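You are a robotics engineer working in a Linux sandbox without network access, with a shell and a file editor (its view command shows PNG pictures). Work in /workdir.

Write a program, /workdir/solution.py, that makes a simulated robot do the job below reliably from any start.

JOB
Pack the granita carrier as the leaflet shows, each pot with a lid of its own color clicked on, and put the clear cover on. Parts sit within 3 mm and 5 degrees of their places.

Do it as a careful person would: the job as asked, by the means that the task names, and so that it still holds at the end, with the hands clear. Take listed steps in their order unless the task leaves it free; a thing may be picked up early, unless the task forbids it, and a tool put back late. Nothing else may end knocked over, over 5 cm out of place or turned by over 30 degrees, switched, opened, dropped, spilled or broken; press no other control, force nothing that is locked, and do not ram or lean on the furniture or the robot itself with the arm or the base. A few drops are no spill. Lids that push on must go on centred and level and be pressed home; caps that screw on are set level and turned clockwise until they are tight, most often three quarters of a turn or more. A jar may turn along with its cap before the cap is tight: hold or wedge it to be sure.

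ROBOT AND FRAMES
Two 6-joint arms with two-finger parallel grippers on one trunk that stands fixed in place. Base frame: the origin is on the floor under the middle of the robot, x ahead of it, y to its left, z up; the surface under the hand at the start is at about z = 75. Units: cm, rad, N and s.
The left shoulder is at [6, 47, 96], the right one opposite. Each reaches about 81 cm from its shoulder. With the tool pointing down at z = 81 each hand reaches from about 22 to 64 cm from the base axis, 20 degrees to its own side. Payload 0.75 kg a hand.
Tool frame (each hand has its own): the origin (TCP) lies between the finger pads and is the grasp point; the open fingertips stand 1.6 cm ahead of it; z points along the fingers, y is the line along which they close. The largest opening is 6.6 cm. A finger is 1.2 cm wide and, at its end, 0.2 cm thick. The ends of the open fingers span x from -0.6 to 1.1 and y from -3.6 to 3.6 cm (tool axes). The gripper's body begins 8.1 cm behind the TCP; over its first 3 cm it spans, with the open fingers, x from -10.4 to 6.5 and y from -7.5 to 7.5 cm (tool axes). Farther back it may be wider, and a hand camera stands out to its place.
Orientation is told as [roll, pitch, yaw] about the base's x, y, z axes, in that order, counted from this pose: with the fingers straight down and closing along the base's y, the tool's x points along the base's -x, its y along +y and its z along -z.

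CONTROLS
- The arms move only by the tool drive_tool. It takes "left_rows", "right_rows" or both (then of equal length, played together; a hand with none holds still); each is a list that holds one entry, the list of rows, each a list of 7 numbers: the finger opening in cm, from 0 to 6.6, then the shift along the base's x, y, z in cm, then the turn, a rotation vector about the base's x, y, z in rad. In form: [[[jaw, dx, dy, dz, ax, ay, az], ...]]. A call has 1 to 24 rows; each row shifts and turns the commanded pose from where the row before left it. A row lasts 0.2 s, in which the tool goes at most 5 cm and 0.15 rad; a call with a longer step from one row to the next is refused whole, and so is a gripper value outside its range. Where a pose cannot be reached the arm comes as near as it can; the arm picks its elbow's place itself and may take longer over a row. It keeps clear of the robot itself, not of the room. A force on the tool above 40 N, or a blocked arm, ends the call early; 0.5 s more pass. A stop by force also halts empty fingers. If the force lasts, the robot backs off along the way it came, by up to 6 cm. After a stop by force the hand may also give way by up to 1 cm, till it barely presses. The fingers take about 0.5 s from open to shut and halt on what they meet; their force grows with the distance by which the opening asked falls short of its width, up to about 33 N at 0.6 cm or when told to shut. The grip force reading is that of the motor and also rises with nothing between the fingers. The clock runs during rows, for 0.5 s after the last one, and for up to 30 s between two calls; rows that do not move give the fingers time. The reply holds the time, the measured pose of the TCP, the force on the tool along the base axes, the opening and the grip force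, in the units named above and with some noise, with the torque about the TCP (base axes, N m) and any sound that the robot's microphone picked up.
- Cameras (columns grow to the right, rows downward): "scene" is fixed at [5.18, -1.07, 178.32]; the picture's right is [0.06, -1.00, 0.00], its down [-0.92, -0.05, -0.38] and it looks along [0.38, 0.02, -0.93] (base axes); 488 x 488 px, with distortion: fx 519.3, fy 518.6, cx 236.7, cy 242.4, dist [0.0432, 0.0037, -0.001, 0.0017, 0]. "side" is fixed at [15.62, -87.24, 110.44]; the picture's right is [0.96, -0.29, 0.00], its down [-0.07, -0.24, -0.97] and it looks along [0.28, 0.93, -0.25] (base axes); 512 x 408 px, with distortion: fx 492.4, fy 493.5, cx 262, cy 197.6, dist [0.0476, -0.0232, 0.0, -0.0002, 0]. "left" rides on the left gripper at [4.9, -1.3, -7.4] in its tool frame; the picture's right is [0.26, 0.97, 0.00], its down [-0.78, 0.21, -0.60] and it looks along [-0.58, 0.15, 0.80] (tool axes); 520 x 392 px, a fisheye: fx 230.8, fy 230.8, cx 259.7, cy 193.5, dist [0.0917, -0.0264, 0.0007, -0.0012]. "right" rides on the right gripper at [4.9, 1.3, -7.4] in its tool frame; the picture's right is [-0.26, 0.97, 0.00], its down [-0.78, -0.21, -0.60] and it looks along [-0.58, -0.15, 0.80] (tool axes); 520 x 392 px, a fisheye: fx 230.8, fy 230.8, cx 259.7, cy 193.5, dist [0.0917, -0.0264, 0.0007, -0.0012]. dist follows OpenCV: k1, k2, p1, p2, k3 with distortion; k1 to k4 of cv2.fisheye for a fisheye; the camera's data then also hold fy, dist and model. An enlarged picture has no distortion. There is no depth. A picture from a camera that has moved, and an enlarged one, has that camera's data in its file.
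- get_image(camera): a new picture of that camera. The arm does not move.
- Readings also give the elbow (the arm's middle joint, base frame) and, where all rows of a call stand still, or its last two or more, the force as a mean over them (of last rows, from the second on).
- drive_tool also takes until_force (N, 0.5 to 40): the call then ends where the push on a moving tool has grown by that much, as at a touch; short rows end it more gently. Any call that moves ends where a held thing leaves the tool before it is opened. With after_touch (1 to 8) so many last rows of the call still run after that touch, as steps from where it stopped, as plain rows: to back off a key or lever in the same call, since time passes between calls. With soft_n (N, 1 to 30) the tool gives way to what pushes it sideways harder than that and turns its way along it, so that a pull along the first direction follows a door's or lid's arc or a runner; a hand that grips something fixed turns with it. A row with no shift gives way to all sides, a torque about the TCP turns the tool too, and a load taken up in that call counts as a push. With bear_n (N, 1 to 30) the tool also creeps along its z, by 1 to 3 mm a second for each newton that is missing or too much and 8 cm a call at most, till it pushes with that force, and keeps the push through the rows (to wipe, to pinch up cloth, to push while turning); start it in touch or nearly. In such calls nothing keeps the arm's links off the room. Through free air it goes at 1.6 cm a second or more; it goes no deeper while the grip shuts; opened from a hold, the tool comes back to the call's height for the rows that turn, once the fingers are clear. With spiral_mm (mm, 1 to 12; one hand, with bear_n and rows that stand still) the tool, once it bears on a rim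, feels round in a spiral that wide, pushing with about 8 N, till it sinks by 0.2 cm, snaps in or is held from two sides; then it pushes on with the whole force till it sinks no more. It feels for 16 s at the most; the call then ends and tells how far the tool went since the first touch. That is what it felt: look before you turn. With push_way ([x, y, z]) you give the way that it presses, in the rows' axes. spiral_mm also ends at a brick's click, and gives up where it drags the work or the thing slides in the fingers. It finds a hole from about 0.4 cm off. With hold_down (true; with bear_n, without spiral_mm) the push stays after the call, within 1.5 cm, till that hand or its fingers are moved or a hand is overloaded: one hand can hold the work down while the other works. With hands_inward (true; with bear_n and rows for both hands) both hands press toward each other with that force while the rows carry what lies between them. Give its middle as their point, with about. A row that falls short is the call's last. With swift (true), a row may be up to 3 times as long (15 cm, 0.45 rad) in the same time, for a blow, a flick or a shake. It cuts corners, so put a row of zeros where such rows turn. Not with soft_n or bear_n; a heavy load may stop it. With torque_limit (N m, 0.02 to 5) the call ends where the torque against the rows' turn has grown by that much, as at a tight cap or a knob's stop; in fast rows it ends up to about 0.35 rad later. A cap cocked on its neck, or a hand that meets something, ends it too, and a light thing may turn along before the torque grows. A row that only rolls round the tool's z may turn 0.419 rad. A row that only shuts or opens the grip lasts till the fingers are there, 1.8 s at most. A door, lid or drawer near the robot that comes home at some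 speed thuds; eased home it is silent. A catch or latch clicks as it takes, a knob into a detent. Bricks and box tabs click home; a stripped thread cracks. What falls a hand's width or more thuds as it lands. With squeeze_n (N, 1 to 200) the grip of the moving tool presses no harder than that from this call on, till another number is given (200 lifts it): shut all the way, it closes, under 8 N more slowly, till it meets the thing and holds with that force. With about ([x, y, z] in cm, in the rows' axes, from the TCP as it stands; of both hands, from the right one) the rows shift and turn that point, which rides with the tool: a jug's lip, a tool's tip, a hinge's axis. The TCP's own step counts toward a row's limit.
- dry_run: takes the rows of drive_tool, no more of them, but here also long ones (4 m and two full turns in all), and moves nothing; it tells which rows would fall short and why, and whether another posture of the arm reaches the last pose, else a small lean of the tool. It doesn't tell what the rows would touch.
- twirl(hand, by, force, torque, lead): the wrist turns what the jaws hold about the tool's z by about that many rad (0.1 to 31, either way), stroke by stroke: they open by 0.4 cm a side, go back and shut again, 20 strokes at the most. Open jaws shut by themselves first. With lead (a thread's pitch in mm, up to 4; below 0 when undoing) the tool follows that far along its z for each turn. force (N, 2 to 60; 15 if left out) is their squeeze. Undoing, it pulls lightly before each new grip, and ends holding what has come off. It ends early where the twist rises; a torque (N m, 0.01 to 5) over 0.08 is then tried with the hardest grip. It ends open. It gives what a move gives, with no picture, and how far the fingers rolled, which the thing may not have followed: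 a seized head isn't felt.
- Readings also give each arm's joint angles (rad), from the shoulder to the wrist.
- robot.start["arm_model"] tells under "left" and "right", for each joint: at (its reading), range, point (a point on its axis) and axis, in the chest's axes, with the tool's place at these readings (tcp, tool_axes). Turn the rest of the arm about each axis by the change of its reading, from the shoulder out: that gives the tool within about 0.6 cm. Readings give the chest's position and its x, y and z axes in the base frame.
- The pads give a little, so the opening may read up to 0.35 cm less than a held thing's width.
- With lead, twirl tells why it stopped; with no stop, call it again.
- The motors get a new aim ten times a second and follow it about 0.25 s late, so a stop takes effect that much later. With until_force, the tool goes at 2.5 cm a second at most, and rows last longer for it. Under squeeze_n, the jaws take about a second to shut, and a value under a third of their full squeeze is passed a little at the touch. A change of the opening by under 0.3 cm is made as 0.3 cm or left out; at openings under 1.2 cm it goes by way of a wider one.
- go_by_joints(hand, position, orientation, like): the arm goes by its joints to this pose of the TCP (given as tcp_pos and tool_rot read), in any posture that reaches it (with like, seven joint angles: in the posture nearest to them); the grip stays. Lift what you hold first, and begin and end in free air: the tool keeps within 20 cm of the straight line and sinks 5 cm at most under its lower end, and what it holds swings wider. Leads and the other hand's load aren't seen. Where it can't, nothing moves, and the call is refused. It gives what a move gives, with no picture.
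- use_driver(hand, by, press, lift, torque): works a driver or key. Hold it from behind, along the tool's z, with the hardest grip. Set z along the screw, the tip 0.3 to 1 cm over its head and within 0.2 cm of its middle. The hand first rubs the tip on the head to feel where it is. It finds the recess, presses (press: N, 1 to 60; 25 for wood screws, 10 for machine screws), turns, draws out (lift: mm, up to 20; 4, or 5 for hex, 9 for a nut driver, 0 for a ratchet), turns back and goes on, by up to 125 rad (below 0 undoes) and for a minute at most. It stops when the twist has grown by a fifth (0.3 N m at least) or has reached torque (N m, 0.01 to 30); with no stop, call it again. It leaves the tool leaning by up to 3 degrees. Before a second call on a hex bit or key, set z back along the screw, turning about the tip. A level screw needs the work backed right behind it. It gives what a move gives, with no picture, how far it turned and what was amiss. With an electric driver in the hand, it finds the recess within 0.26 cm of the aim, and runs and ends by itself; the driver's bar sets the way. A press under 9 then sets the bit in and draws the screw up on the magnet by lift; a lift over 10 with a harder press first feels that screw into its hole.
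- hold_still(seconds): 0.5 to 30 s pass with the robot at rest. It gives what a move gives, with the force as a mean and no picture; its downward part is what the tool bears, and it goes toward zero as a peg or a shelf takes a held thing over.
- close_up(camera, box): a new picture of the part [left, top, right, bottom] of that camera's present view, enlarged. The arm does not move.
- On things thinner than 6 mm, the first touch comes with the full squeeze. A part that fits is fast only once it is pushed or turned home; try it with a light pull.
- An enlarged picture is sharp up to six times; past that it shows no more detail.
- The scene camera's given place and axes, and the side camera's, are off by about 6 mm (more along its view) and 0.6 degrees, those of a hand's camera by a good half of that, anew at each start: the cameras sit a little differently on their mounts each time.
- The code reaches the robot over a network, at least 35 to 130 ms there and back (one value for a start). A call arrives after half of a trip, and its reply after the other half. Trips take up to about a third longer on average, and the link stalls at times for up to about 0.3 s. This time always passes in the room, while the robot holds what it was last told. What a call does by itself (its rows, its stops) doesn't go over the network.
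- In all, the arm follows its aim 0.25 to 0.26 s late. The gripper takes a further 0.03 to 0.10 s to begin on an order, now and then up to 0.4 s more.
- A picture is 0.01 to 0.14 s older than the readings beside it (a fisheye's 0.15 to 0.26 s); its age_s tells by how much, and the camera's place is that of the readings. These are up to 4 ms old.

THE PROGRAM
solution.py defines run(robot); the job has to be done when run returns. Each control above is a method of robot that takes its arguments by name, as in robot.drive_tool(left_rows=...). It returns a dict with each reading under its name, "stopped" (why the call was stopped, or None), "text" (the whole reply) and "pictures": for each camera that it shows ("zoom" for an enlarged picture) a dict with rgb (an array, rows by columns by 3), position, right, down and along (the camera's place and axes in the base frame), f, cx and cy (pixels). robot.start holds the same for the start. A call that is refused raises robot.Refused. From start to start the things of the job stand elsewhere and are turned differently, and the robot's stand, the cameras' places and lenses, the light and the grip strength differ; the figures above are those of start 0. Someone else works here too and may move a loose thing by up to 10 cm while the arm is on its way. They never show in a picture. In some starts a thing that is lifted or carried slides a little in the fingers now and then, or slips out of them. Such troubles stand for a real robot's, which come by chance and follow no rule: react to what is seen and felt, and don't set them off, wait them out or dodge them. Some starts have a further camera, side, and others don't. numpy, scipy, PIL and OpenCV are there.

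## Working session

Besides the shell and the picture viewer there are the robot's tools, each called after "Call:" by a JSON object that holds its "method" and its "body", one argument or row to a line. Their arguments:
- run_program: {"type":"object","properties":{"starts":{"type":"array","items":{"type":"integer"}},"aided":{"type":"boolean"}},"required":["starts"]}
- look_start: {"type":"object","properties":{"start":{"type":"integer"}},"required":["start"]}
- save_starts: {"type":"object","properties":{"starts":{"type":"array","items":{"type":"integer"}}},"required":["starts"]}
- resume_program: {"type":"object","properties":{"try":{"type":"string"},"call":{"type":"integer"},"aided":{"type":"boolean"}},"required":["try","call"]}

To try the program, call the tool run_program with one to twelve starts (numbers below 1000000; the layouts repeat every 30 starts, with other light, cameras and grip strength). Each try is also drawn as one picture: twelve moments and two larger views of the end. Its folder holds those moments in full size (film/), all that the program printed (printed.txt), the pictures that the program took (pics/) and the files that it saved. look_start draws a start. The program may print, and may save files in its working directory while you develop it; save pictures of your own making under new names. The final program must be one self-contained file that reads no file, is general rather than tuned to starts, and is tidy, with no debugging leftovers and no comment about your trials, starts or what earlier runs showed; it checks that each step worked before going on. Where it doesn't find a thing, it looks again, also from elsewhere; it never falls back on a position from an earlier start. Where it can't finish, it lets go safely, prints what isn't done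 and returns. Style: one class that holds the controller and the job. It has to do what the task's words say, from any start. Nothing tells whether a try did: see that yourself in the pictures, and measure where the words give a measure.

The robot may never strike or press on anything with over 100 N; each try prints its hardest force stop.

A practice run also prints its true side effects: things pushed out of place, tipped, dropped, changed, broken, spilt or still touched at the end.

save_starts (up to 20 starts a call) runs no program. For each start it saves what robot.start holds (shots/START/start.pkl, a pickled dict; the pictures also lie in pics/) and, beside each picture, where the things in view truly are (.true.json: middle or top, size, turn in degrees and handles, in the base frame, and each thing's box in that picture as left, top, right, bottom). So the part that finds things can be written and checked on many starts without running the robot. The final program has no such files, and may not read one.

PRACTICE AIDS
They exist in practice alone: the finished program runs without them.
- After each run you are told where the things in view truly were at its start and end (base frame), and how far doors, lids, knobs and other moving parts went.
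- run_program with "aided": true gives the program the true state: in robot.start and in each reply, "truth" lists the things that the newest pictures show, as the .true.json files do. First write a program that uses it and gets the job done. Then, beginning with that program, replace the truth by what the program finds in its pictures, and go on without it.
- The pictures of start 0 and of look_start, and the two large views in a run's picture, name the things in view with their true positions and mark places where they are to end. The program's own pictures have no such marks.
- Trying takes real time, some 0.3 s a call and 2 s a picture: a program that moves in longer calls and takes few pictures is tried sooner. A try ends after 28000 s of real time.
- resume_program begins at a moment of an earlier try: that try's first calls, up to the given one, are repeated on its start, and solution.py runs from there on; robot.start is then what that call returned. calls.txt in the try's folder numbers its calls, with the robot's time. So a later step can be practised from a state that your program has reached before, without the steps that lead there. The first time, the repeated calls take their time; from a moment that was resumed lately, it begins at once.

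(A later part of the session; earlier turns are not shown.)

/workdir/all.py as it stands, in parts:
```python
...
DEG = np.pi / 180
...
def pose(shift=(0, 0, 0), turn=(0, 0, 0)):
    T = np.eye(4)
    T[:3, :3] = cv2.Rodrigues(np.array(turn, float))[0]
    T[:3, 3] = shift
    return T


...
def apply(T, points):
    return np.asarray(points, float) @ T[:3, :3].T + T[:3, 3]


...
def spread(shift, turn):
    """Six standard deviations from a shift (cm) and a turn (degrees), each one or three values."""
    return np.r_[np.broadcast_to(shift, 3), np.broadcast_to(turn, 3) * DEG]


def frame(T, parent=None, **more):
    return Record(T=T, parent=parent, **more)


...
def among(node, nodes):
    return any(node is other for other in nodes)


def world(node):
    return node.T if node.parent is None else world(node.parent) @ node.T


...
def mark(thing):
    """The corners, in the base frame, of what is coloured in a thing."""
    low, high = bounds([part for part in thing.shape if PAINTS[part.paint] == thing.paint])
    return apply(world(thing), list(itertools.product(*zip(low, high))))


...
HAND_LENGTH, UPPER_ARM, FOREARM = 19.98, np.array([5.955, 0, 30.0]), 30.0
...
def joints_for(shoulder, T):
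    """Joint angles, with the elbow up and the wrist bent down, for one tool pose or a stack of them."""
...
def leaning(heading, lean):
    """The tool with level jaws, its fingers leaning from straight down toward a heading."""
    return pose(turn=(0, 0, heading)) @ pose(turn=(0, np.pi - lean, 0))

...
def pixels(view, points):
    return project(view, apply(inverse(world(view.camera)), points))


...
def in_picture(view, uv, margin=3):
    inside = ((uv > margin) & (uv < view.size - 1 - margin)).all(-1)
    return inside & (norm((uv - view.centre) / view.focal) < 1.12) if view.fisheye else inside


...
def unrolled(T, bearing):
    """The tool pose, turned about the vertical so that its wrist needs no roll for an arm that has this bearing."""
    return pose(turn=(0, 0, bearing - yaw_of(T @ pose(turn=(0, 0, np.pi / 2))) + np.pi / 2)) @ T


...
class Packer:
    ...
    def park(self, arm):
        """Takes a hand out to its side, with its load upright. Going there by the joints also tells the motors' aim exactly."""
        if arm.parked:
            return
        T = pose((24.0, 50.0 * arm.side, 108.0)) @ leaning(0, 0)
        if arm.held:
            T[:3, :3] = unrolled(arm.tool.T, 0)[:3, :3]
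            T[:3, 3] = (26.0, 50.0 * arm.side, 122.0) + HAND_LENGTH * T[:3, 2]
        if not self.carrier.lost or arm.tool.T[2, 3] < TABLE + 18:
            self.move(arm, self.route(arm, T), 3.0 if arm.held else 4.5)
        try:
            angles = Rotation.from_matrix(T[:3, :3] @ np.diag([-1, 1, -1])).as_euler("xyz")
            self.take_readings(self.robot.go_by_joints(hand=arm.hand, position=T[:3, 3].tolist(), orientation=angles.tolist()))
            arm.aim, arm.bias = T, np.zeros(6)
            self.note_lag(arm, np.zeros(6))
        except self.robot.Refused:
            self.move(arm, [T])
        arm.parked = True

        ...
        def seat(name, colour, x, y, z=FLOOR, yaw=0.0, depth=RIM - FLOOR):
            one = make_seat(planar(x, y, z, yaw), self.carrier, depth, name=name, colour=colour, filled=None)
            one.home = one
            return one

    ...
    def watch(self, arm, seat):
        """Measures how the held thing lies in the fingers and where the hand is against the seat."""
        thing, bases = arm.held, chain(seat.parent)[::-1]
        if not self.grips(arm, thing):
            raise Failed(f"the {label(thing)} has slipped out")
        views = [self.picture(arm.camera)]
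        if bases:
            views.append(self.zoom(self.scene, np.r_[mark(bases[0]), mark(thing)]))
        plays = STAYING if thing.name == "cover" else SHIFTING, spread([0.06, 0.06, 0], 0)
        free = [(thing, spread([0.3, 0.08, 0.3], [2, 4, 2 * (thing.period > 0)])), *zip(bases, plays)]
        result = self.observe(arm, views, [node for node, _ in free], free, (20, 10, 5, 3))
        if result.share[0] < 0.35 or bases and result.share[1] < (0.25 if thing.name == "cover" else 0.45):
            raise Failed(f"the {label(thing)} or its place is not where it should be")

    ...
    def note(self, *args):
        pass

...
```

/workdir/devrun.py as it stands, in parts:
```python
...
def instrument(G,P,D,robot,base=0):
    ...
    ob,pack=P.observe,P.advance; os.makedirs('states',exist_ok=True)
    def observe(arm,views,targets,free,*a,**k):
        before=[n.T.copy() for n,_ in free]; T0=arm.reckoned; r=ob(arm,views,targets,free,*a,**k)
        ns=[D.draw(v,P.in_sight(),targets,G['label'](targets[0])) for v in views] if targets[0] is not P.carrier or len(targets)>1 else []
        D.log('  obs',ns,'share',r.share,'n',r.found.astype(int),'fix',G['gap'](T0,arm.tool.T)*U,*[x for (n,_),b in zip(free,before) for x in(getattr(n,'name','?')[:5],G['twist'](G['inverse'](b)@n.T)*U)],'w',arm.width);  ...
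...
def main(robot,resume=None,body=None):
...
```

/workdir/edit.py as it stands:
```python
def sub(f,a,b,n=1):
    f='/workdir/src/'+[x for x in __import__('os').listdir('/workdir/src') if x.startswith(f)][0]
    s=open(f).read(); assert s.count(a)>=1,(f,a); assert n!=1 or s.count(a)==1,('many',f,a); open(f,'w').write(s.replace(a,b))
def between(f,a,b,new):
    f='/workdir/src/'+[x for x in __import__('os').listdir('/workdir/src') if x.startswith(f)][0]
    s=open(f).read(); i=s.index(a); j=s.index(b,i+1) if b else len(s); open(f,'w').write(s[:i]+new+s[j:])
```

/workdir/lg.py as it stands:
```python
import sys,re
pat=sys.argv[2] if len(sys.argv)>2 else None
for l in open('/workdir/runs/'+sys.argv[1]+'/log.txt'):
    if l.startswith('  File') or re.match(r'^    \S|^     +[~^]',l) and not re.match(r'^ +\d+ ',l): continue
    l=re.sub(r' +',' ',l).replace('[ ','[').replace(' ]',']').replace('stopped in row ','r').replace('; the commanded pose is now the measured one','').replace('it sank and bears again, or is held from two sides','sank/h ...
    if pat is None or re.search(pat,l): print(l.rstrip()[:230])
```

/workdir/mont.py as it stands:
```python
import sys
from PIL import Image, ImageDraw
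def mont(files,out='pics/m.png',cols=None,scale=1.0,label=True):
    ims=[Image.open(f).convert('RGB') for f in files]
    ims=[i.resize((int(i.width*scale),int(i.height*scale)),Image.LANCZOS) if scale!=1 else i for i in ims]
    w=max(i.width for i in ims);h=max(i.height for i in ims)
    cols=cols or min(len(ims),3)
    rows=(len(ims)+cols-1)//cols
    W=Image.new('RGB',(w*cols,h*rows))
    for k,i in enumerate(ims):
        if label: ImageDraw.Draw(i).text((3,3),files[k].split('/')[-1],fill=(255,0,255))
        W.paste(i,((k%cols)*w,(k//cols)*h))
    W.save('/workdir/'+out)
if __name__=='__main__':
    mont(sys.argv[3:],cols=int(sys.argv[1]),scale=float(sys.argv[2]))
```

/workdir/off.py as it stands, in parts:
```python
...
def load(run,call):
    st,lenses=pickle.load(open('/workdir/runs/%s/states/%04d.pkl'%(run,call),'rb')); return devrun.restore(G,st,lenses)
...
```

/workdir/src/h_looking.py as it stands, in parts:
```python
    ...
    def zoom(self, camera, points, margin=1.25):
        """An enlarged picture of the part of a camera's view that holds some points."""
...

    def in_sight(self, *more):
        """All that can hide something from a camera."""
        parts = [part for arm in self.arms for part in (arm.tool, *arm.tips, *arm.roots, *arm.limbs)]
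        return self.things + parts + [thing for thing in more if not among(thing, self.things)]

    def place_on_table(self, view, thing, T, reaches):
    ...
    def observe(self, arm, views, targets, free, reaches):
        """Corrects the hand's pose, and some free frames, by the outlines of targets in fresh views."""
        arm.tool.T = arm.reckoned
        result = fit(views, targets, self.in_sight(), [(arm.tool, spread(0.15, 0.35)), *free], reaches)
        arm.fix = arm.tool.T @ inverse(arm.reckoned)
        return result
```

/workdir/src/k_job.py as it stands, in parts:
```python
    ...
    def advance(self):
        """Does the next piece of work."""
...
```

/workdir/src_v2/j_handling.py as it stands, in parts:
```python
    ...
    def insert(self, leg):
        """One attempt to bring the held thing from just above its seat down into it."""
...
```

```bash
cd /workdir && cat runs/030_start17/pics/004_zoom.json | head -c 700; echo; cat runs/030_start17/pics/000_left.json | head -c 500; python3 - <<'E'
from edit import *
sub('h_','''    def in_sight(self, *more):
        """All that can hide something from a camera."""
        parts = [part for arm in self.arms for part in (arm.tool, *arm.tips, *arm.roots, *arm.limbs)]
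        return self.things + parts + [thing for thing in more if not among(thing, self.things)]
''','''    def side_views(self, points):
        """Enlarged pictures from the parked hands' cameras, each with a pose of its own that is found by the carrier."""
        views = []
        for arm in self.arms:
            if arm.parked and not arm.held and in_picture(arm.camera.lens, pixels(arm.camera.lens, points)).all():
                view = self.zoom(arm.camera, points, 1.1)
                view.camera = frame(world(arm.camera))
                result = fit([view], [self.carrier], self.in_sight(), [(view.camera, spread(0.3, 0.7))], (30, 15, 8, 4))
                self.note("side", result.share, gap(world(arm.camera), view.camera.T))
                views += [view] * (result.share[0] > 0.6)
        return views

    def in_sight(self):
        """All that can hide something from a camera."""
        return self.things + [part for arm in self.arms for part in (arm.tool, *arm.tips, *arm.roots, *arm.limbs)]
''')
sub('h_','views += [view] * (result.share[0] > 0.6)','views += [view] if result.share[0] > 0.6 else []')
sub('h_','''        result = fit(views, targets, self.in_sight(), [(arm.tool, spread(0.15, 0.35)), *free], reaches)
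''','''        result = fit(views, targets, self.in_sight(), [(arm.tool, spread(0.15, 0.35)), *free, *self.loose(views)], reaches)
''')
sub('h_','''    def observe(''','''    def loose(self, views):
        """The cameras of side views, with how far they may still be off."""
        return [(view.camera, spread(0.2, 0.2)) for view in views if view.camera.parent is None and view.camera is not self.scene]

    def observe(''')
sub('j_','''            views.append(self.zoom(self.scene, np.r_[mark(bases[0]), mark(thing)]))
''','''            views.append(self.zoom(self.scene, np.r_[mark(bases[0]), mark(thing)]))
        if seat.parent is self.carrier and thing.paint == "grey":
            views += self.side_views(np.r_[mark(self.carrier), mark(thing)])
''')
E
grep -n "in_sight(" src/*.py | grep -v "in_sight()" ; cat > exp2.py <<'E'
def body(G,P,D):
    d=P.done
    while P.done==d: P.advance()
E
cat > resb.sh <<'E'
cat > /workdir/solution.py <<EE
import sys; sys.path.insert(0,'/workdir')
import devrun, $3
def run(robot): devrun.main(robot,resume='/workdir/runs/$1/states/$(printf %04d $2).pkl',body=$3.body)
EE
E
bash resb.sh 030_start17 151 exp2
```

```text
{"position": [19.24, 48.73, 115.21], "right": [-0.2546, 0.9671, 0.0029], "down": [0.7805, 0.2037, 0.5909], "along": [0.5709, 0.1527, -0.8067], "f": 293.2, "cx": 288.5, "cy": 268.0, "age_s": 0.179}
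{"position": [32.42, 29.95, 109.28], "right": [-0.2526, 0.9675, 0.01], "down": [0.7847, 0.1989, 0.5871], "along": [0.5661, 0.1562, -0.8095], "f": 230.8, "cx": 259.7, "cy": 193.5, "fy": 230.8, "dist": [0.0917, -0.0264, 0.0007, -0.0012], "model": "fisheye", "age_s": 0.172}src/h_looking.py:34:    def in_sight(self):
```

Call:
{"method": "resume_program", "body": {
  "try": "030_start17",
  "call": 151
}}

```text
start 17: the program ran to its end; ended at 389 s after 113 calls; force stops 0; side effects: none; picture: runs/031_start17/film.png
truly, at the start (base frame, cm): carrier base middle [51.9, -0.6, 77.1], turned -94.0 degrees; long divider middle [36.3, -8.7, 77.8], turned -90.0 degrees; short divider middle [31.6, -2.1, 77.8], turned -90.0 degrees; freezer pack middle [27.3, -21.6, 78.1], turned -91.0 degrees; short divider middle [31.5, -15.3, 77.8], turned -90.0 degrees; freezer pack middle [68.0, -22.5, 78.1], turned 19.0 degrees; spoon packet middle [32.8, -38.3, 77.8], turned 126.0 degrees; granita pot middle [48.4, 24.9, 77.7], turned -38.0 degrees; granita pot middle [59.6, 17.7, 77.7], turned -93.0 degrees; granita pot middle [59.9, 37.6, 77.7], turned -144.0 degrees; granita pot middle [45.5, 17.0, 77.7], turned -90.0 degrees; granita pot middle [49.1, 37.3, 77.7], turned -30.0 degrees; granita pot middle [75.5, 32.2, 77.7], turned 7.0 degrees; carrier cover middle [53.4, -36.5, 79.3], turned -4.0 degrees; pot lid middle [62.8, 25.7, 75.8], turned 0.0 degrees; pot lid middle [33.3, 15.5, 75.8], turned -147.0 degrees
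truly, at the end (base frame, cm): carrier base middle [51.9, -0.6, 77.1], turned -94.0 degrees; long divider middle [50.8, -0.5, 77.6], turned -94.0 degrees; short divider middle [50.6, -3.5, 77.6], turned 176.0 degrees; freezer pack middle [27.3, -21.6, 78.1], turned -91.0 degrees; short divider middle [51.1, 2.5, 79.3], turned -4.0 degrees; freezer pack middle [68.0, -22.5, 78.1], turned 19.0 degrees; spoon packet middle [32.8, -38.3, 77.8], turned 126.0 degrees; granita pot middle [48.4, 24.9, 77.7], turned -38.0 degrees; granita pot middle [59.6, 17.7, 77.7], turned -93.0 degrees; granita pot middle [59.9, 37.6, 77.7], turned -144.0 degrees; granita pot middle [45.5, 17.0, 77.7], turned -90.0 degrees; granita pot middle [49.1, 37.3, 77.7], turned -30.0 degrees; granita pot middle [75.5, 32.2, 77.7], turned 7.0 degrees; carrier cover middle [53.4, -36.5, 79.3], turned -4.0 degrees; pot lid middle [62.8, 25.7, 75.8], turned 0.0 degrees; pot lid middle [33.3, 15.5, 75.8], turned -147.0 degrees
EXC rip(leg)
    ~~~~~~~~~^^^^^
  File "program.py", line 1407, in grip
    raise Failed(f"the fingers did not close on the {label(thing)}")
program.Failed: the fingers did not close on the short divider
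```

```bash
cd /workdir && python3 lg.py 031_start17 | sed -E 's/fix \[[^]]*\]//; s/ w [0-9.]+//' | cut -c1-170 | head -42; python3 mont.py 3 1.0 runs/031_start17/dbg/00{5,8,11}.jpg 2>/dev/null || ls runs/031_start17/dbg
```

```text
 0 PACK step 1 call 151 t 6
 0 leg short divider left 30.00 5.19 [51.51 3.01 76.]
 5 obs [1] share [0.94 0.41] n [95 20]  rack [0.76 -0.71 -0. 0. -0. -0.06] short [0.54 -0.07 -0. 0.38 0. 0.12]
 7 obs [2] share [0.95 0.45] n [75 27]  rack [0.26 -0.8 -0. -0. 0. 0.05] short [-1.37 0.04 0. -0.05 0. -0.03]
 12 gripped [0.02 -0.08 -0.04] 0.29
 16 obs [3, 4] share [0.96 0.95] n [26 603]  short [-1.02 -0.44 -1.38 0.92 0.96 -0.55] carri [-0. -0.03 0. 0. 0. 0.03]
 19 obs [5, 6] share [0.91 0.95] n [21 612]  short [-1.14 -0.09 -0.77 0.29 2.47 0.05] carri [-0.01 0.01 0. 0. 0. -0.01]
 22 aligned [-0.3 -0.51 34.76 -0.33 -0.16 -0.52]
 28 down [0.59 -0.24 30.33 -0.11 -0.3 -0.75] [6.1 -10.9 3.8]
 32 obs [7, 8] share [0.93 0.95] n [26 601]  short [-0.92 -0.26 -1.11 -0.1 2.32 -0.28] carri [0.02 0.01 0. 0. 0. 0.01]
 36 aligned [-0.2 0.42 33.92 0.03 -0.39 -0.1]
 48 down [1.3 -1.76 11.04 -0.18 -0.96 -0.96] [-0.8 -5.1 12.9]
 50 obs [9, 10] share [1. 0.93] n [13 507]  short [0.06 0.58 0.27 1.21 -0.93 0.58] carri [0. 0.04 0. 0. 0. -0.01]
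 50 part way [-5.64 -0.15 1.01 5.86 -0.17]
 54 obs [] share [0.96] n [660]  carri [0.02 0.02 0. 0. 0. -0.01]
 54 RESULT [-0.22 -0.04 4.4 0.03 0.12 -0.03] [6.1 4.4 5.1 10.8 5.5 5.3 2.9 9.1]
 54 show [11, 12]
 67 pressed [0.75 -2.01 11.03] [3.5 -10.2 21.]
 71 obs [] share [0.95] n [556]  carri [-0.03 0. 0. 0. 0. 0.01]
 71 RESULT [0.14 -0.58 24.48 4.63 -0.69 0.47] [1.8 1.7 10.2 6.6 8.5 5.3 18.8 24.5]
 71 show [13, 14]
 84 pressed [1.79 -0.52 -2.93] [8.1 -12.8 6.3]
 88 obs [] share [0.97] n [600]  carri [0.05 0.05 0. 0. 0. -0.02]
 88 RESULT [0.06 -0.35 21.93 5.53 -0.28 0.52] [9.3 11.5 21.8 21.9 10.1 15.8 13. 19.5]
 88 show [15, 16]
 100 pressed [-0.04 -1.68 -1.41] [8.1 -13.3 7.7]
 104 obs [] share [0.99] n [601]  carri [0. 0.01 0. 0. 0. 0.]
 104 RESULT [0.34 -0.46 24.02 6.21 0.31 0.53] [8.6 10.1 17.9 24. 7.2 14.2 10.3 18.8]
 104 show [17, 18]
 104 PACK step 1 call 255 t 86
 104 leg short divider left 30.00 8.18 [51.52 3. 76.]
 106 obs [19] share [0.93 0.65] n [356 35]  carri [0.59 -1.25 -0. 0. 0. 0.05] short [-1.72 0.07 0. 0.66 0. 0.34]
 108 obs [20] share [0.91 0.72] n [253 29]  carri [-0.04 0.18 0. 0. 0. -0.13] short [-1.65 0.14 0. 0.49 0. 0.3]
 113 gripped [-0.15 -0.07 -0.13] 0.00
 113 Traceback (most recent call last):
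program.Failed: the fingers did not close on the short divider

 113 END t 94
001.jpg
002.jpg
003.jpg
004.jpg
005.jpg
006.jpg
007.jpg
008.jpg
009.jpg
010.jpg
011.jpg
012.jpg
013.jpg
014.jpg
015.jpg
016.jpg
017.jpg
018.jpg
019.jpg
020.jpg
```

```bash
cd /workdir && python3 - <<'E'
from edit import *
sub('g_','@ leaning(0, 0)\n','@ leaning(-45 * DEG * arm.side, 15 * DEG)\n')
sub('g_','"""Takes a hand out to its side, with its load upright. Going there by the joints also tells the motors\' aim exactly."""','''"""Takes a hand out to its side, looking inward or with its load upright.

        Going there by the joints also tells the motors' aim exactly.
        """''')
E
cat > exp2.py <<'E'
def body(G,P,D):
    for a in P.arms: a.parked=False; P.park(a)
    d=P.done
    while P.done==d: P.advance()
E
bash resb.sh 030_start17 151 exp2
```

```text
(no output)
```

Call:
{"method": "resume_program", "body": {
  "try": "030_start17",
  "call": 151
}}

```text
start 17: the program ran to its end; ended at 317 s after 51 calls; force stops 0; side effects: none; picture: runs/032_start17/film.png
truly, at the start (base frame, cm): carrier base middle [51.9, -0.6, 77.1], turned -94.0 degrees; long divider middle [36.3, -8.7, 77.8], turned -90.0 degrees; short divider middle [31.6, -2.1, 77.8], turned -90.0 degrees; freezer pack middle [27.3, -21.6, 78.1], turned -91.0 degrees; short divider middle [31.5, -15.3, 77.8], turned -90.0 degrees; freezer pack middle [68.0, -22.5, 78.1], turned 19.0 degrees; spoon packet middle [32.8, -38.3, 77.8], turned 126.0 degrees; granita pot middle [48.4, 24.9, 77.7], turned -38.0 degrees; granita pot middle [59.6, 17.7, 77.7], turned -93.0 degrees; granita pot middle [59.9, 37.6, 77.7], turned -144.0 degrees; granita pot middle [45.5, 17.0, 77.7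], turned -90.0 degrees; granita pot middle [49.1, 37.3, 77.7], turned -30.0 degrees; granita pot middle [75.5, 32.2, 77.7], turned 7.0 degrees; carrier cover middle [53.4, -36.5, 79.3], turned -4.0 degrees; pot lid middle [62.8, 25.7, 75.8], turned 0.0 degrees; pot lid middle [33.3, 15.5, 75.8], turned -147.0 degrees
truly, at the end (base frame, cm): carrier base middle [51.9, -0.6, 77.1], turned -94.0 degrees; long divider middle [50.7, -0.5, 77.6], turned -94.0 degrees; short divider middle [50.5, -3.5, 77.6], turned 176.0 degrees; freezer pack middle [27.3, -21.6, 78.1], turned -91.0 degrees; short divider middle [50.9, 2.6, 77.6], turned -4.0 degrees; freezer pack middle [68.0, -22.5, 78.1], turned 19.0 degrees; spoon packet middle [32.8, -38.3, 77.8], turned 126.0 degrees; granita pot middle [48.4, 24.9, 77.7], turned -38.0 degrees; granita pot middle [59.6, 17.7, 77.7], turned -93.0 degrees; granita pot middle [59.9, 37.6, 77.7], turned -144.0 degrees; granita pot middle [45.5, 17.0, 77.7], turned -90.0 degrees; granita pot middle [49.1, 37.3, 77.7], turned -30.0 degrees; granita pot middle [75.5, 32.2, 77.7], turned 7.0 degrees; carrier cover middle [53.4, -36.5, 79.3], turned -4.0 degrees; pot lid middle [62.8, 25.7, 75.8], turned 0.0 degrees; pot lid middle [33.3, 15.5, 75.8], turned -147.0 degrees
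```

```bash
cd /workdir && python3 lg.py 032_start17 | sed -E 's/fix \[[^]]*\]//; s/ w [0-9.]+//' | cut -c1-170 | head -42; python3 mont.py 3 1.0 runs/032_start17/dbg/00{6,7,8}.jpg
```

```text
 4 PACK step 1 call 155 t 10
 4 leg short divider left 30.00 5.19 [51.51 3.01 76.]
 7 obs [1] share [0.94 0.33] n [95 16]  rack [1.2 -0.94 -0. 0. 0. 0.09] short [-1.23 -0.1 -0. 0.44 -0. 0.24]
 9 obs [2] share [0.85 0.64] n [77 28]  rack [-0.79 -0.46 -0. -0. 0. 0.16] short [0.39 0.08 -0. -0.04 -0. -0.16]
 14 gripped [0.05 0.03 -0.07] 0.29
 19 side [0.] [0. 0. 0. 0. -0. -0.]
 19 obs [3, 4] share [1. 0.93] n [24 599]  short [2.18 -0.15 0.65 0.06 1.48 -0.1] carri [0. -0.03 0. 0. 0. 0.02]
 23 side [0.] [0. -0. 0. -0. 0. 0.]
 23 obs [5, 6] share [1. 0.95] n [21 606]  short [0.01 -0.02 0.08 0.05 0. -0.03] carri [-0. 0.01 0. 0. 0. 0.]
 27 aligned [-0.03 0.14 34.24 0.21 0.12 0.39]
 44 down [1.96 0.25 0.47 -0.45 -1.53 0.6] [2.5 0.9 12.4]
 48 obs [] share [0.94] n [567]  carri [0.01 -0.03 0. 0. 0. -0.01]
 48 RESULT [-0.38 -0.12 0.85 0.71 0. 0.04] [20.2 0.9 18.9 2.2 20.2 1.9 7.3 16.8]
 48 show [7, 8]
 48 PACK step 1 call 199 t 46
 51 show [9]
 51 REVIEW [0.99 0.77 0.71] [30.24 -10.96 9.39 -174.42 -63.81 55.68]
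 51 END t 50
```

View /workdir/pics/m.png

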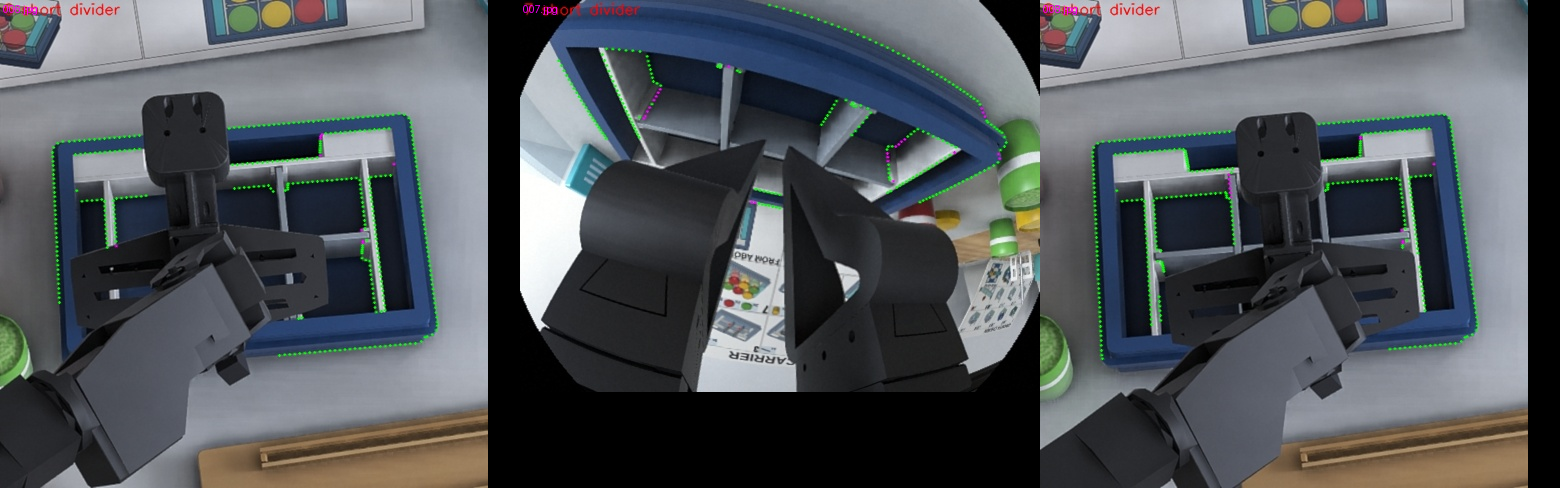

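```bash
cd /workdir && ls runs/032_start17/pics | grep png | tr '\n' ' '; cat runs/032_start17/pics/*019_zoom.json runs/032_start17/pics/170_zoom.json 2>/dev/null; python3 mont.py 2 1.5 $(ls runs/032_start17/pics/*zoom.png | sed -n '2p;4p')
```

```text
181_zoom.png 189_left.png 191_left.png 200_left.png 201_zoom.png 202_zoom.png 204_left.png 205_zoom.png 206_zoom.png 232_left.png 233_zoom.png 237_zoom.png 
```

View /workdir/pics/m.png

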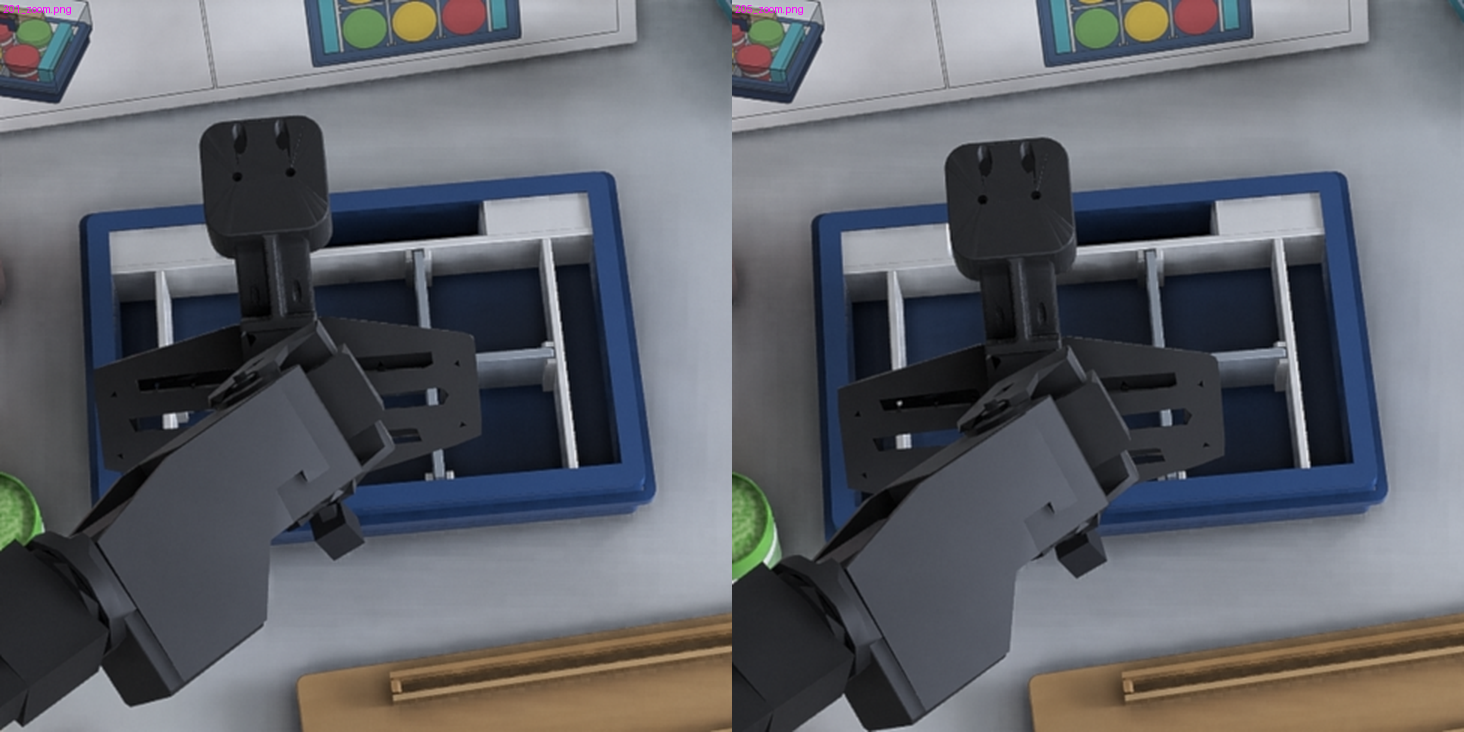

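```bash
cd /workdir && cat runs/032_start17/pics/202_zoom.json; python3 mont.py 2 1.3 runs/032_start17/pics/20{2,6}_zoom.png
```

```text
{"position": [18.36, -53.92, 113.77], "right": [-0.5088, 0.8578, 0.0729], "down": [0.5727, 0.274, 0.7726], "along": [0.6427, 0.4349, -0.6307], "f": 979.5, "cx": -168.0, "cy": 227.9, "age_s": 0.182}
```

View /workdir/pics/m.png

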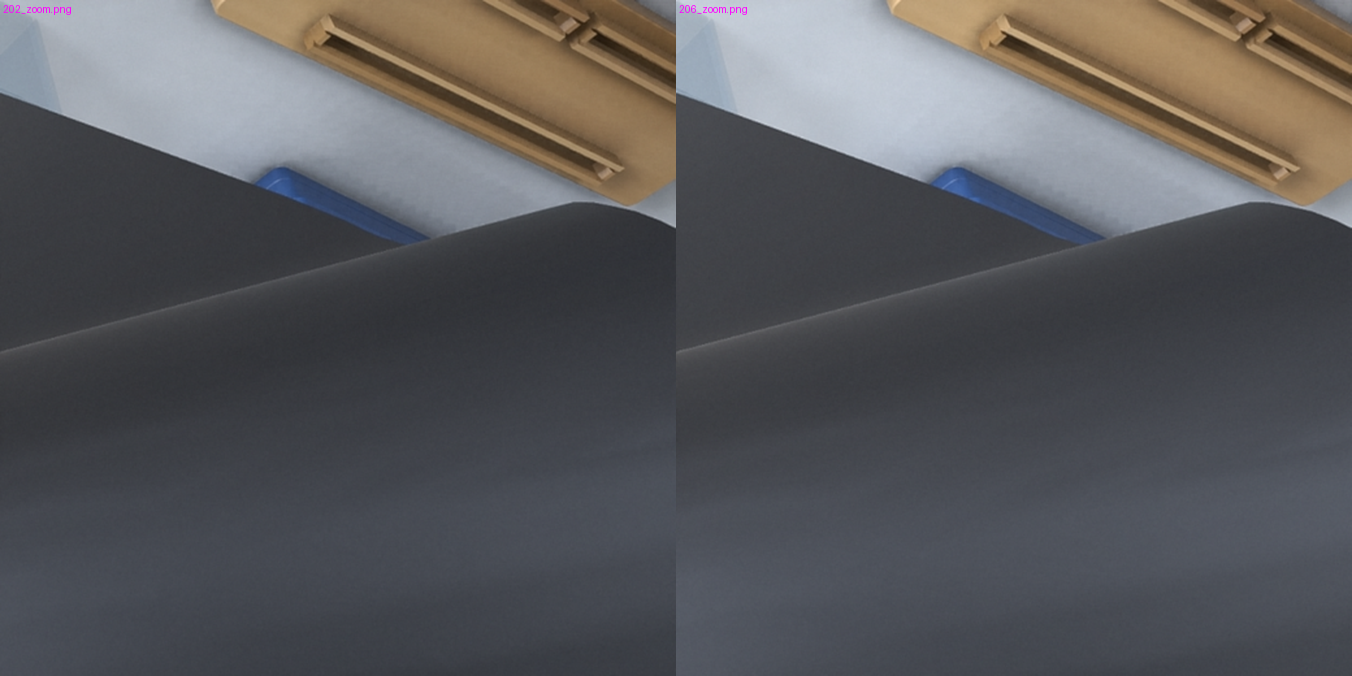

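```bash
cd /workdir && python3 - <<'E'
from edit import *
between('g_','        T = pose((24.0, 50.0','        if not self.carrier.lost or','''        T = unrolled(arm.tool.T, 0) if arm.held else leaning(-65 * DEG * arm.side, 45 * DEG)
        T[:3, 3] = (28.0, 52.0 * arm.side, 125.0) + HAND_LENGTH * T[:3, 2]
''')
E
python3 - <<'E'
from off import *
P=load('030_start17',151)
for a in P.arms:
    T=leaning(-65*DEG*a.side,45*DEG); T[:3,3]=(28,52*a.side,125)+HAND_LENGTH*T[:3,2]
    print(T[:3,3],joints_for(a.shoulder,T)/DEG); a.tool.T=T; print(world(a.camera)[:3,3],pixels(a.camera.lens,[(52,0,80),(48,15,75),(60,-15,75),(45,-20,75)]).ravel(),pixels(a.camera.lens,apply(T,[(0,3.3,1.6),(0,-3.3,1.6)])).ravel())
E
bash resb.sh 030_start17 151 exp2; head -3 runs/030_start17/calls.txt; sed -n 150,153p runs/030_start17/calls.txt | cut -c1-100
```

```text
[ 33.97  39.2  110.87] [ 12.8  -25.29 116.57 -44.49  80.5   82.22]
[ 29.36  46.73 112.85] [248.46  95.08 276.69  42.15 246.92 109.96 200.16  96.45] [319.93 175.74 180.77 143.2 ]
[ 33.97 -39.2  110.87] [-12.8  -25.29 116.57  44.49  80.5  -82.22]
[ 28.97 -46.49 112.6 ] [269.2   94.84 303.2   93.9  201.43  71.2  235.94  20.68] [330.07 148.98 190.84 181.21]
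1 9.9 s go_by_joints
2 11.5 s drive_tool
3 11.6 s close_up
150 242.3 s get_image
151 242.3 s close_up
152 248.3 s drive_tool
153 249.1 s go_by_joints
```

Call:
{"method": "resume_program", "body": {
  "try": "030_start17",
  "call": 151
}}

```text
start 17: the program ran to its end; ended at 286 s after 20 calls; force stops 0; side effects: cc short1 is still touched; picture: runs/033_start17/film.png
truly, at the start (base frame, cm): carrier base middle [51.9, -0.6, 77.1], turned -94.0 degrees; long divider middle [36.3, -8.7, 77.8], turned -90.0 degrees; short divider middle [31.6, -2.1, 77.8], turned -90.0 degrees; freezer pack middle [27.3, -21.6, 78.1], turned -91.0 degrees; short divider middle [31.5, -15.3, 77.8], turned -90.0 degrees; freezer pack middle [68.0, -22.5, 78.1], turned 19.0 degrees; spoon packet middle [32.8, -38.3, 77.8], turned 126.0 degrees; granita pot middle [48.4, 24.9, 77.7], turned -38.0 degrees; granita pot middle [59.6, 17.7, 77.7], turned -93.0 degrees; granita pot middle [59.9, 37.6, 77.7], turned -144.0 degrees; granita pot middle [45.5, 17.0, 77.7], turned -90.0 degrees; granita pot middle [49.1, 37.3, 77.7], turned -30.0 degrees; granita pot middle [75.5, 32.2, 77.7], turned 7.0 degrees; carrier cover middle [53.4, -36.5, 79.3], turned -4.0 degrees; pot lid middle [62.8, 25.7, 75.8], turned 0.0 degrees; pot lid middle [33.3, 15.5, 75.8], turned -147.0 degrees
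truly, at the end (base frame, cm): carrier base middle [51.9, -0.6, 77.1], turned -94.0 degrees; long divider middle [50.8, -0.5, 77.6], turned -94.0 degrees; short divider middle [50.5, -3.5, 77.6], turned 176.0 degrees; freezer pack middle [27.3, -21.6, 78.1], turned -91.0 degrees; short divider middle [51.1, 2.5, 82.8], turned -4.0 degrees; freezer pack middle [68.0, -22.5, 78.1], turned 19.0 degrees; spoon packet middle [32.8, -38.3, 77.8], turned 126.0 degrees; granita pot middle [48.4, 24.9, 77.7], turned -38.0 degrees; granita pot middle [59.6, 17.7, 77.7], turned -93.0 degrees; granita pot middle [59.9, 37.6, 77.7], turned -144.0 degrees; granita pot middle [45.5, 17.0, 77.7], turned -90.0 degrees; granita pot middle [49.1, 37.3, 77.7], turned -30.0 degrees; granita pot middle [75.5, 32.2, 77.7], turned 7.0 degrees; carrier cover middle [53.4, -36.5, 79.3], turned -4.0 degrees; pot lid middle [62.8, 25.7, 75.8], turned 0.0 degrees; pot lid middle [33.3, 15.5, 75.8], turned -147.0 degrees
EXC ^^^^^^
  File "program.py", line 1429, in watch
    raise Failed(f"the {label(thing)} or its place is not where it should be")
program.Failed: the short divider or its place is not where it should be
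```

```bash
cd /workdir && python3 lg.py 033_start17 | sed -E 's/fix \[[^]]*\]//; s/ w [0-9.]+//' | cut -c1-170 | head -42; python3 mont.py 2 1.5 runs/033_start17/dbg/00{5,8}.jpg
```

```text
 5 PACK step 1 call 156 t 12
 5 leg short divider left 30.00 5.19 [51.51 3.01 76.]
 8 obs [1] share [0.97 0.55] n [94 36]  rack [0.28 -0.46 -0. 0. 0. 0.06] short [-0.6 -0.01 -0. 0.45 -0. 0.28]
 10 obs [2] share [0.82 0.65] n [76 28]  rack [-0.08 -0.68 -0. -0. 0. 0.03] short [0.45 0. -0. -0.1 -0. -0.13]
 15 gripped [-0.16 0. -0.03] 0.29
 20 side [0.93] [0.41 0.84 -0.34 -0.07 0.18 -0.07]
 20 obs [3, 4, 5] share [0.28 0.92] n [24 1012]  short [1.27 0.21 -5.26 0.63 -6.75 0.64] carri [-0. -0.02 0. 0. 0. 0.02]
 20 Traceback (most recent call last):
program.Failed: the short divider or its place is not where it should be

 20 END t 29Traceback (most recent call last):
  File "/workdir/mont.py", line 15, in <module>
    mont(sys.argv[3:],cols=int(sys.argv[1]),scale=float(sys.argv[2]))
    ~~~~^^^^^^^^^^^^^^^^^^^^^^^^^^^^^^^^^^^^^^^^^^^^^^^^^^^^^^^^^^^^^
  File "/workdir/mont.py", line 4, in mont
    ims=[Image.open(f).convert('RGB') for f in files]
         ~~~~~~~~~~^^^
    fp = builtins.open(filename, "rb")
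FileNotFoundError: [Errno 2] No such file or directory: 'runs/033_start17/dbg/008.jpg'
```

View /workdir/pics/m.png

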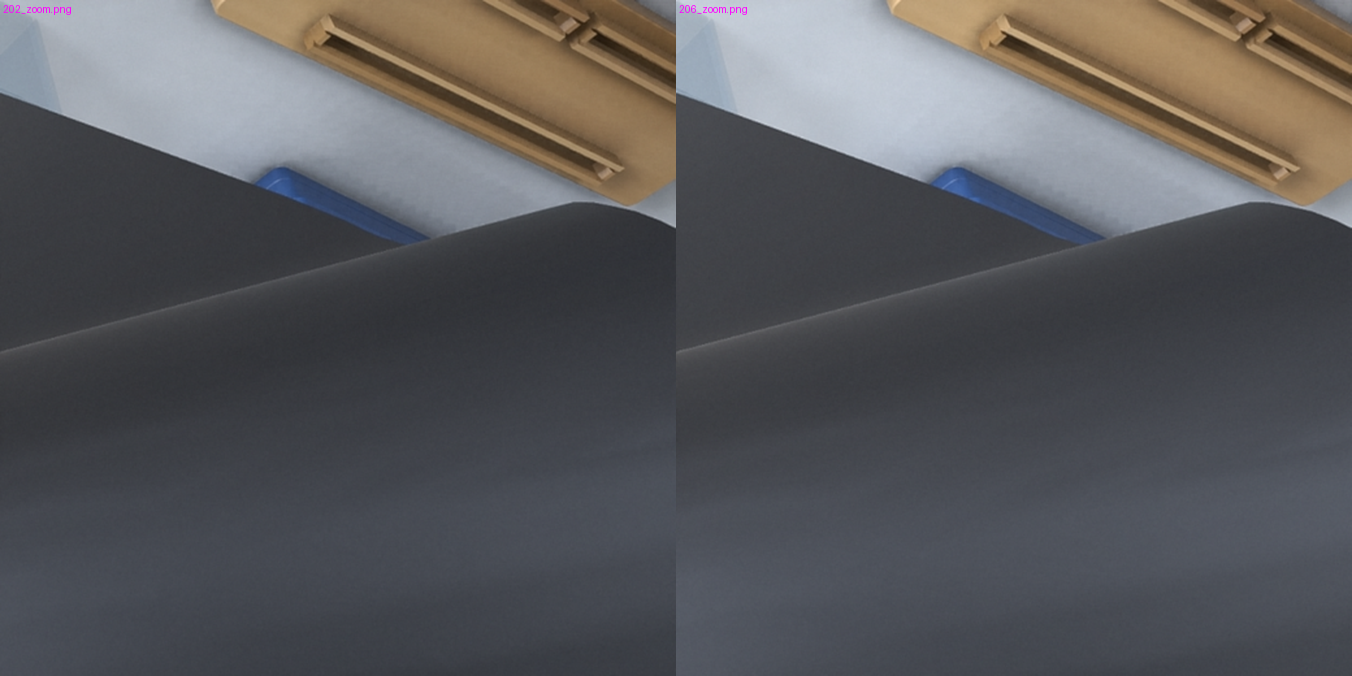

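```bash
cd /workdir && python3 mont.py 2 1.5 runs/033_start17/dbg/005.jpg $(ls runs/033_start17/pics/*zoom.png | tail -1); ls runs/033_start17/pics/*.png
```

```text
runs/033_start17/pics/181_zoom.png
runs/033_start17/pics/191_left.png
runs/033_start17/pics/193_left.png
runs/033_start17/pics/202_left.png
runs/033_start17/pics/203_zoom.png
runs/033_start17/pics/204_zoom.png
```

View /workdir/pics/m.png

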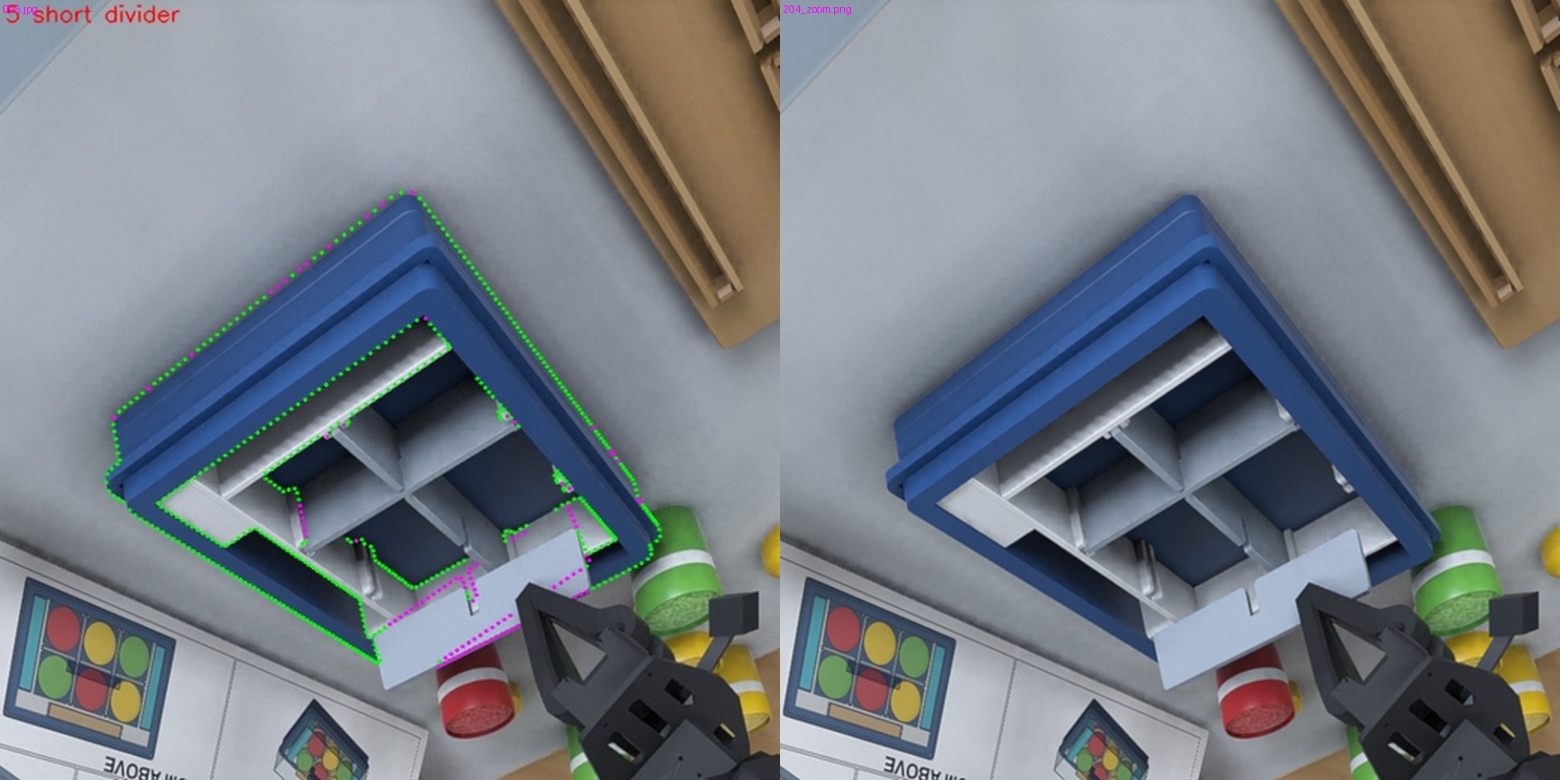

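```bash
cd /workdir && cat > t32.py <<'E'
import re,glob,sys,numpy as np
np.set_printoptions(precision=1,suppress=True,linewidth=200)
for f in sorted(glob.glob('runs/0[23][780]_start*/log.txt')):
    cur=None; out=[]
    for l in open(f):
        if ' leg ' in l: cur=dict(n=l.split()[0],name=re.search(r'leg (.*?) (left|right)',l).group(1),g=False)
        if not cur: continue
        if 'gripped' in l: cur['g']=True
        if ' down ' in l or 'FAILED' in l: cur['g']=False
        if cur['g'] and ' obs ' in l and 'divider' not in cur['name']:
            v=np.array(re.search(r'fix \[[^]]*\] [a-z ]+\[([^]]*)\]',l).group(1).split(),float)
            if abs(v[[0,2]]).max()>3.2 or abs(v[4])>2.5: out.append('%s %s x%.0f z%.0f p%.0f'%(cur['n'],cur['name'].split()[-1],v[0],v[2],v[4]))
    if out: print(f.split('/')[1][1:],'; '.join(out))
E
python3 t32.py
```

```text
Traceback (most recent call last):
  File "/workdir/t32.py", line 6, in <module>
    if ' leg ' in l: cur=dict(n=l.split()[0],name=re.search(r'leg (.*?) (left|right)',l).group(1),g=False)
                                                  ^^^^^^^^^^^^^^^^^^^^^^^^^^^^^^^^^^^^^^^^^^^^
AttributeError: 'NoneType' object has no attribute 'group'
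```

```bash
cd /workdir && sed -i "s/if ' leg ' in l:/if re.match(r' *\\\\d+ leg ',l):/" t32.py && python3 t32.py
```

```text
27_start0 468 pot x-1 z-3 p5; 514 pot x-6 z2 p8; 534 pot x-2 z-2 p5
27_start2 245 pack x-4 z-2 p4
27_start4 281 pack x-4 z6 p-5; 281 pack x-1 z-4 p4; 559 pot x-7 z1 p8; 1096 cover x-4 z-0 p1
27_start6 223 pack x-6 z4 p3; 223 pack x5 z-3 p-1
28_start11 328 pot x-3 z-3 p7
28_start16 298 packet x-1 z6 p-4; 298 packet x0 z-7 p4; 505 pot x-2 z-2 p4
28_start5 329 packet x-3 z-4 p5
30_start15 389 pot x-1 z-3 p6; 426 pot x-1 z-2 p4
30_start20 293 pack x-3 z-2 p3; 359 packet x-4 z-4 p5; 504 pot x0 z2 p-3; 858 cover x3 z0 p-4; 858 cover x-5 z-4 p5
30_start23 443 packet x-5 z2 p4; 443 packet x5 z-2 p-4
30_start24 977 cover x-4 z-5 p3
30_start9 229 pack x-3 z-2 p3; 316 pot x-2 z-2 p5; 748 lid x-0 z-1 p3
```

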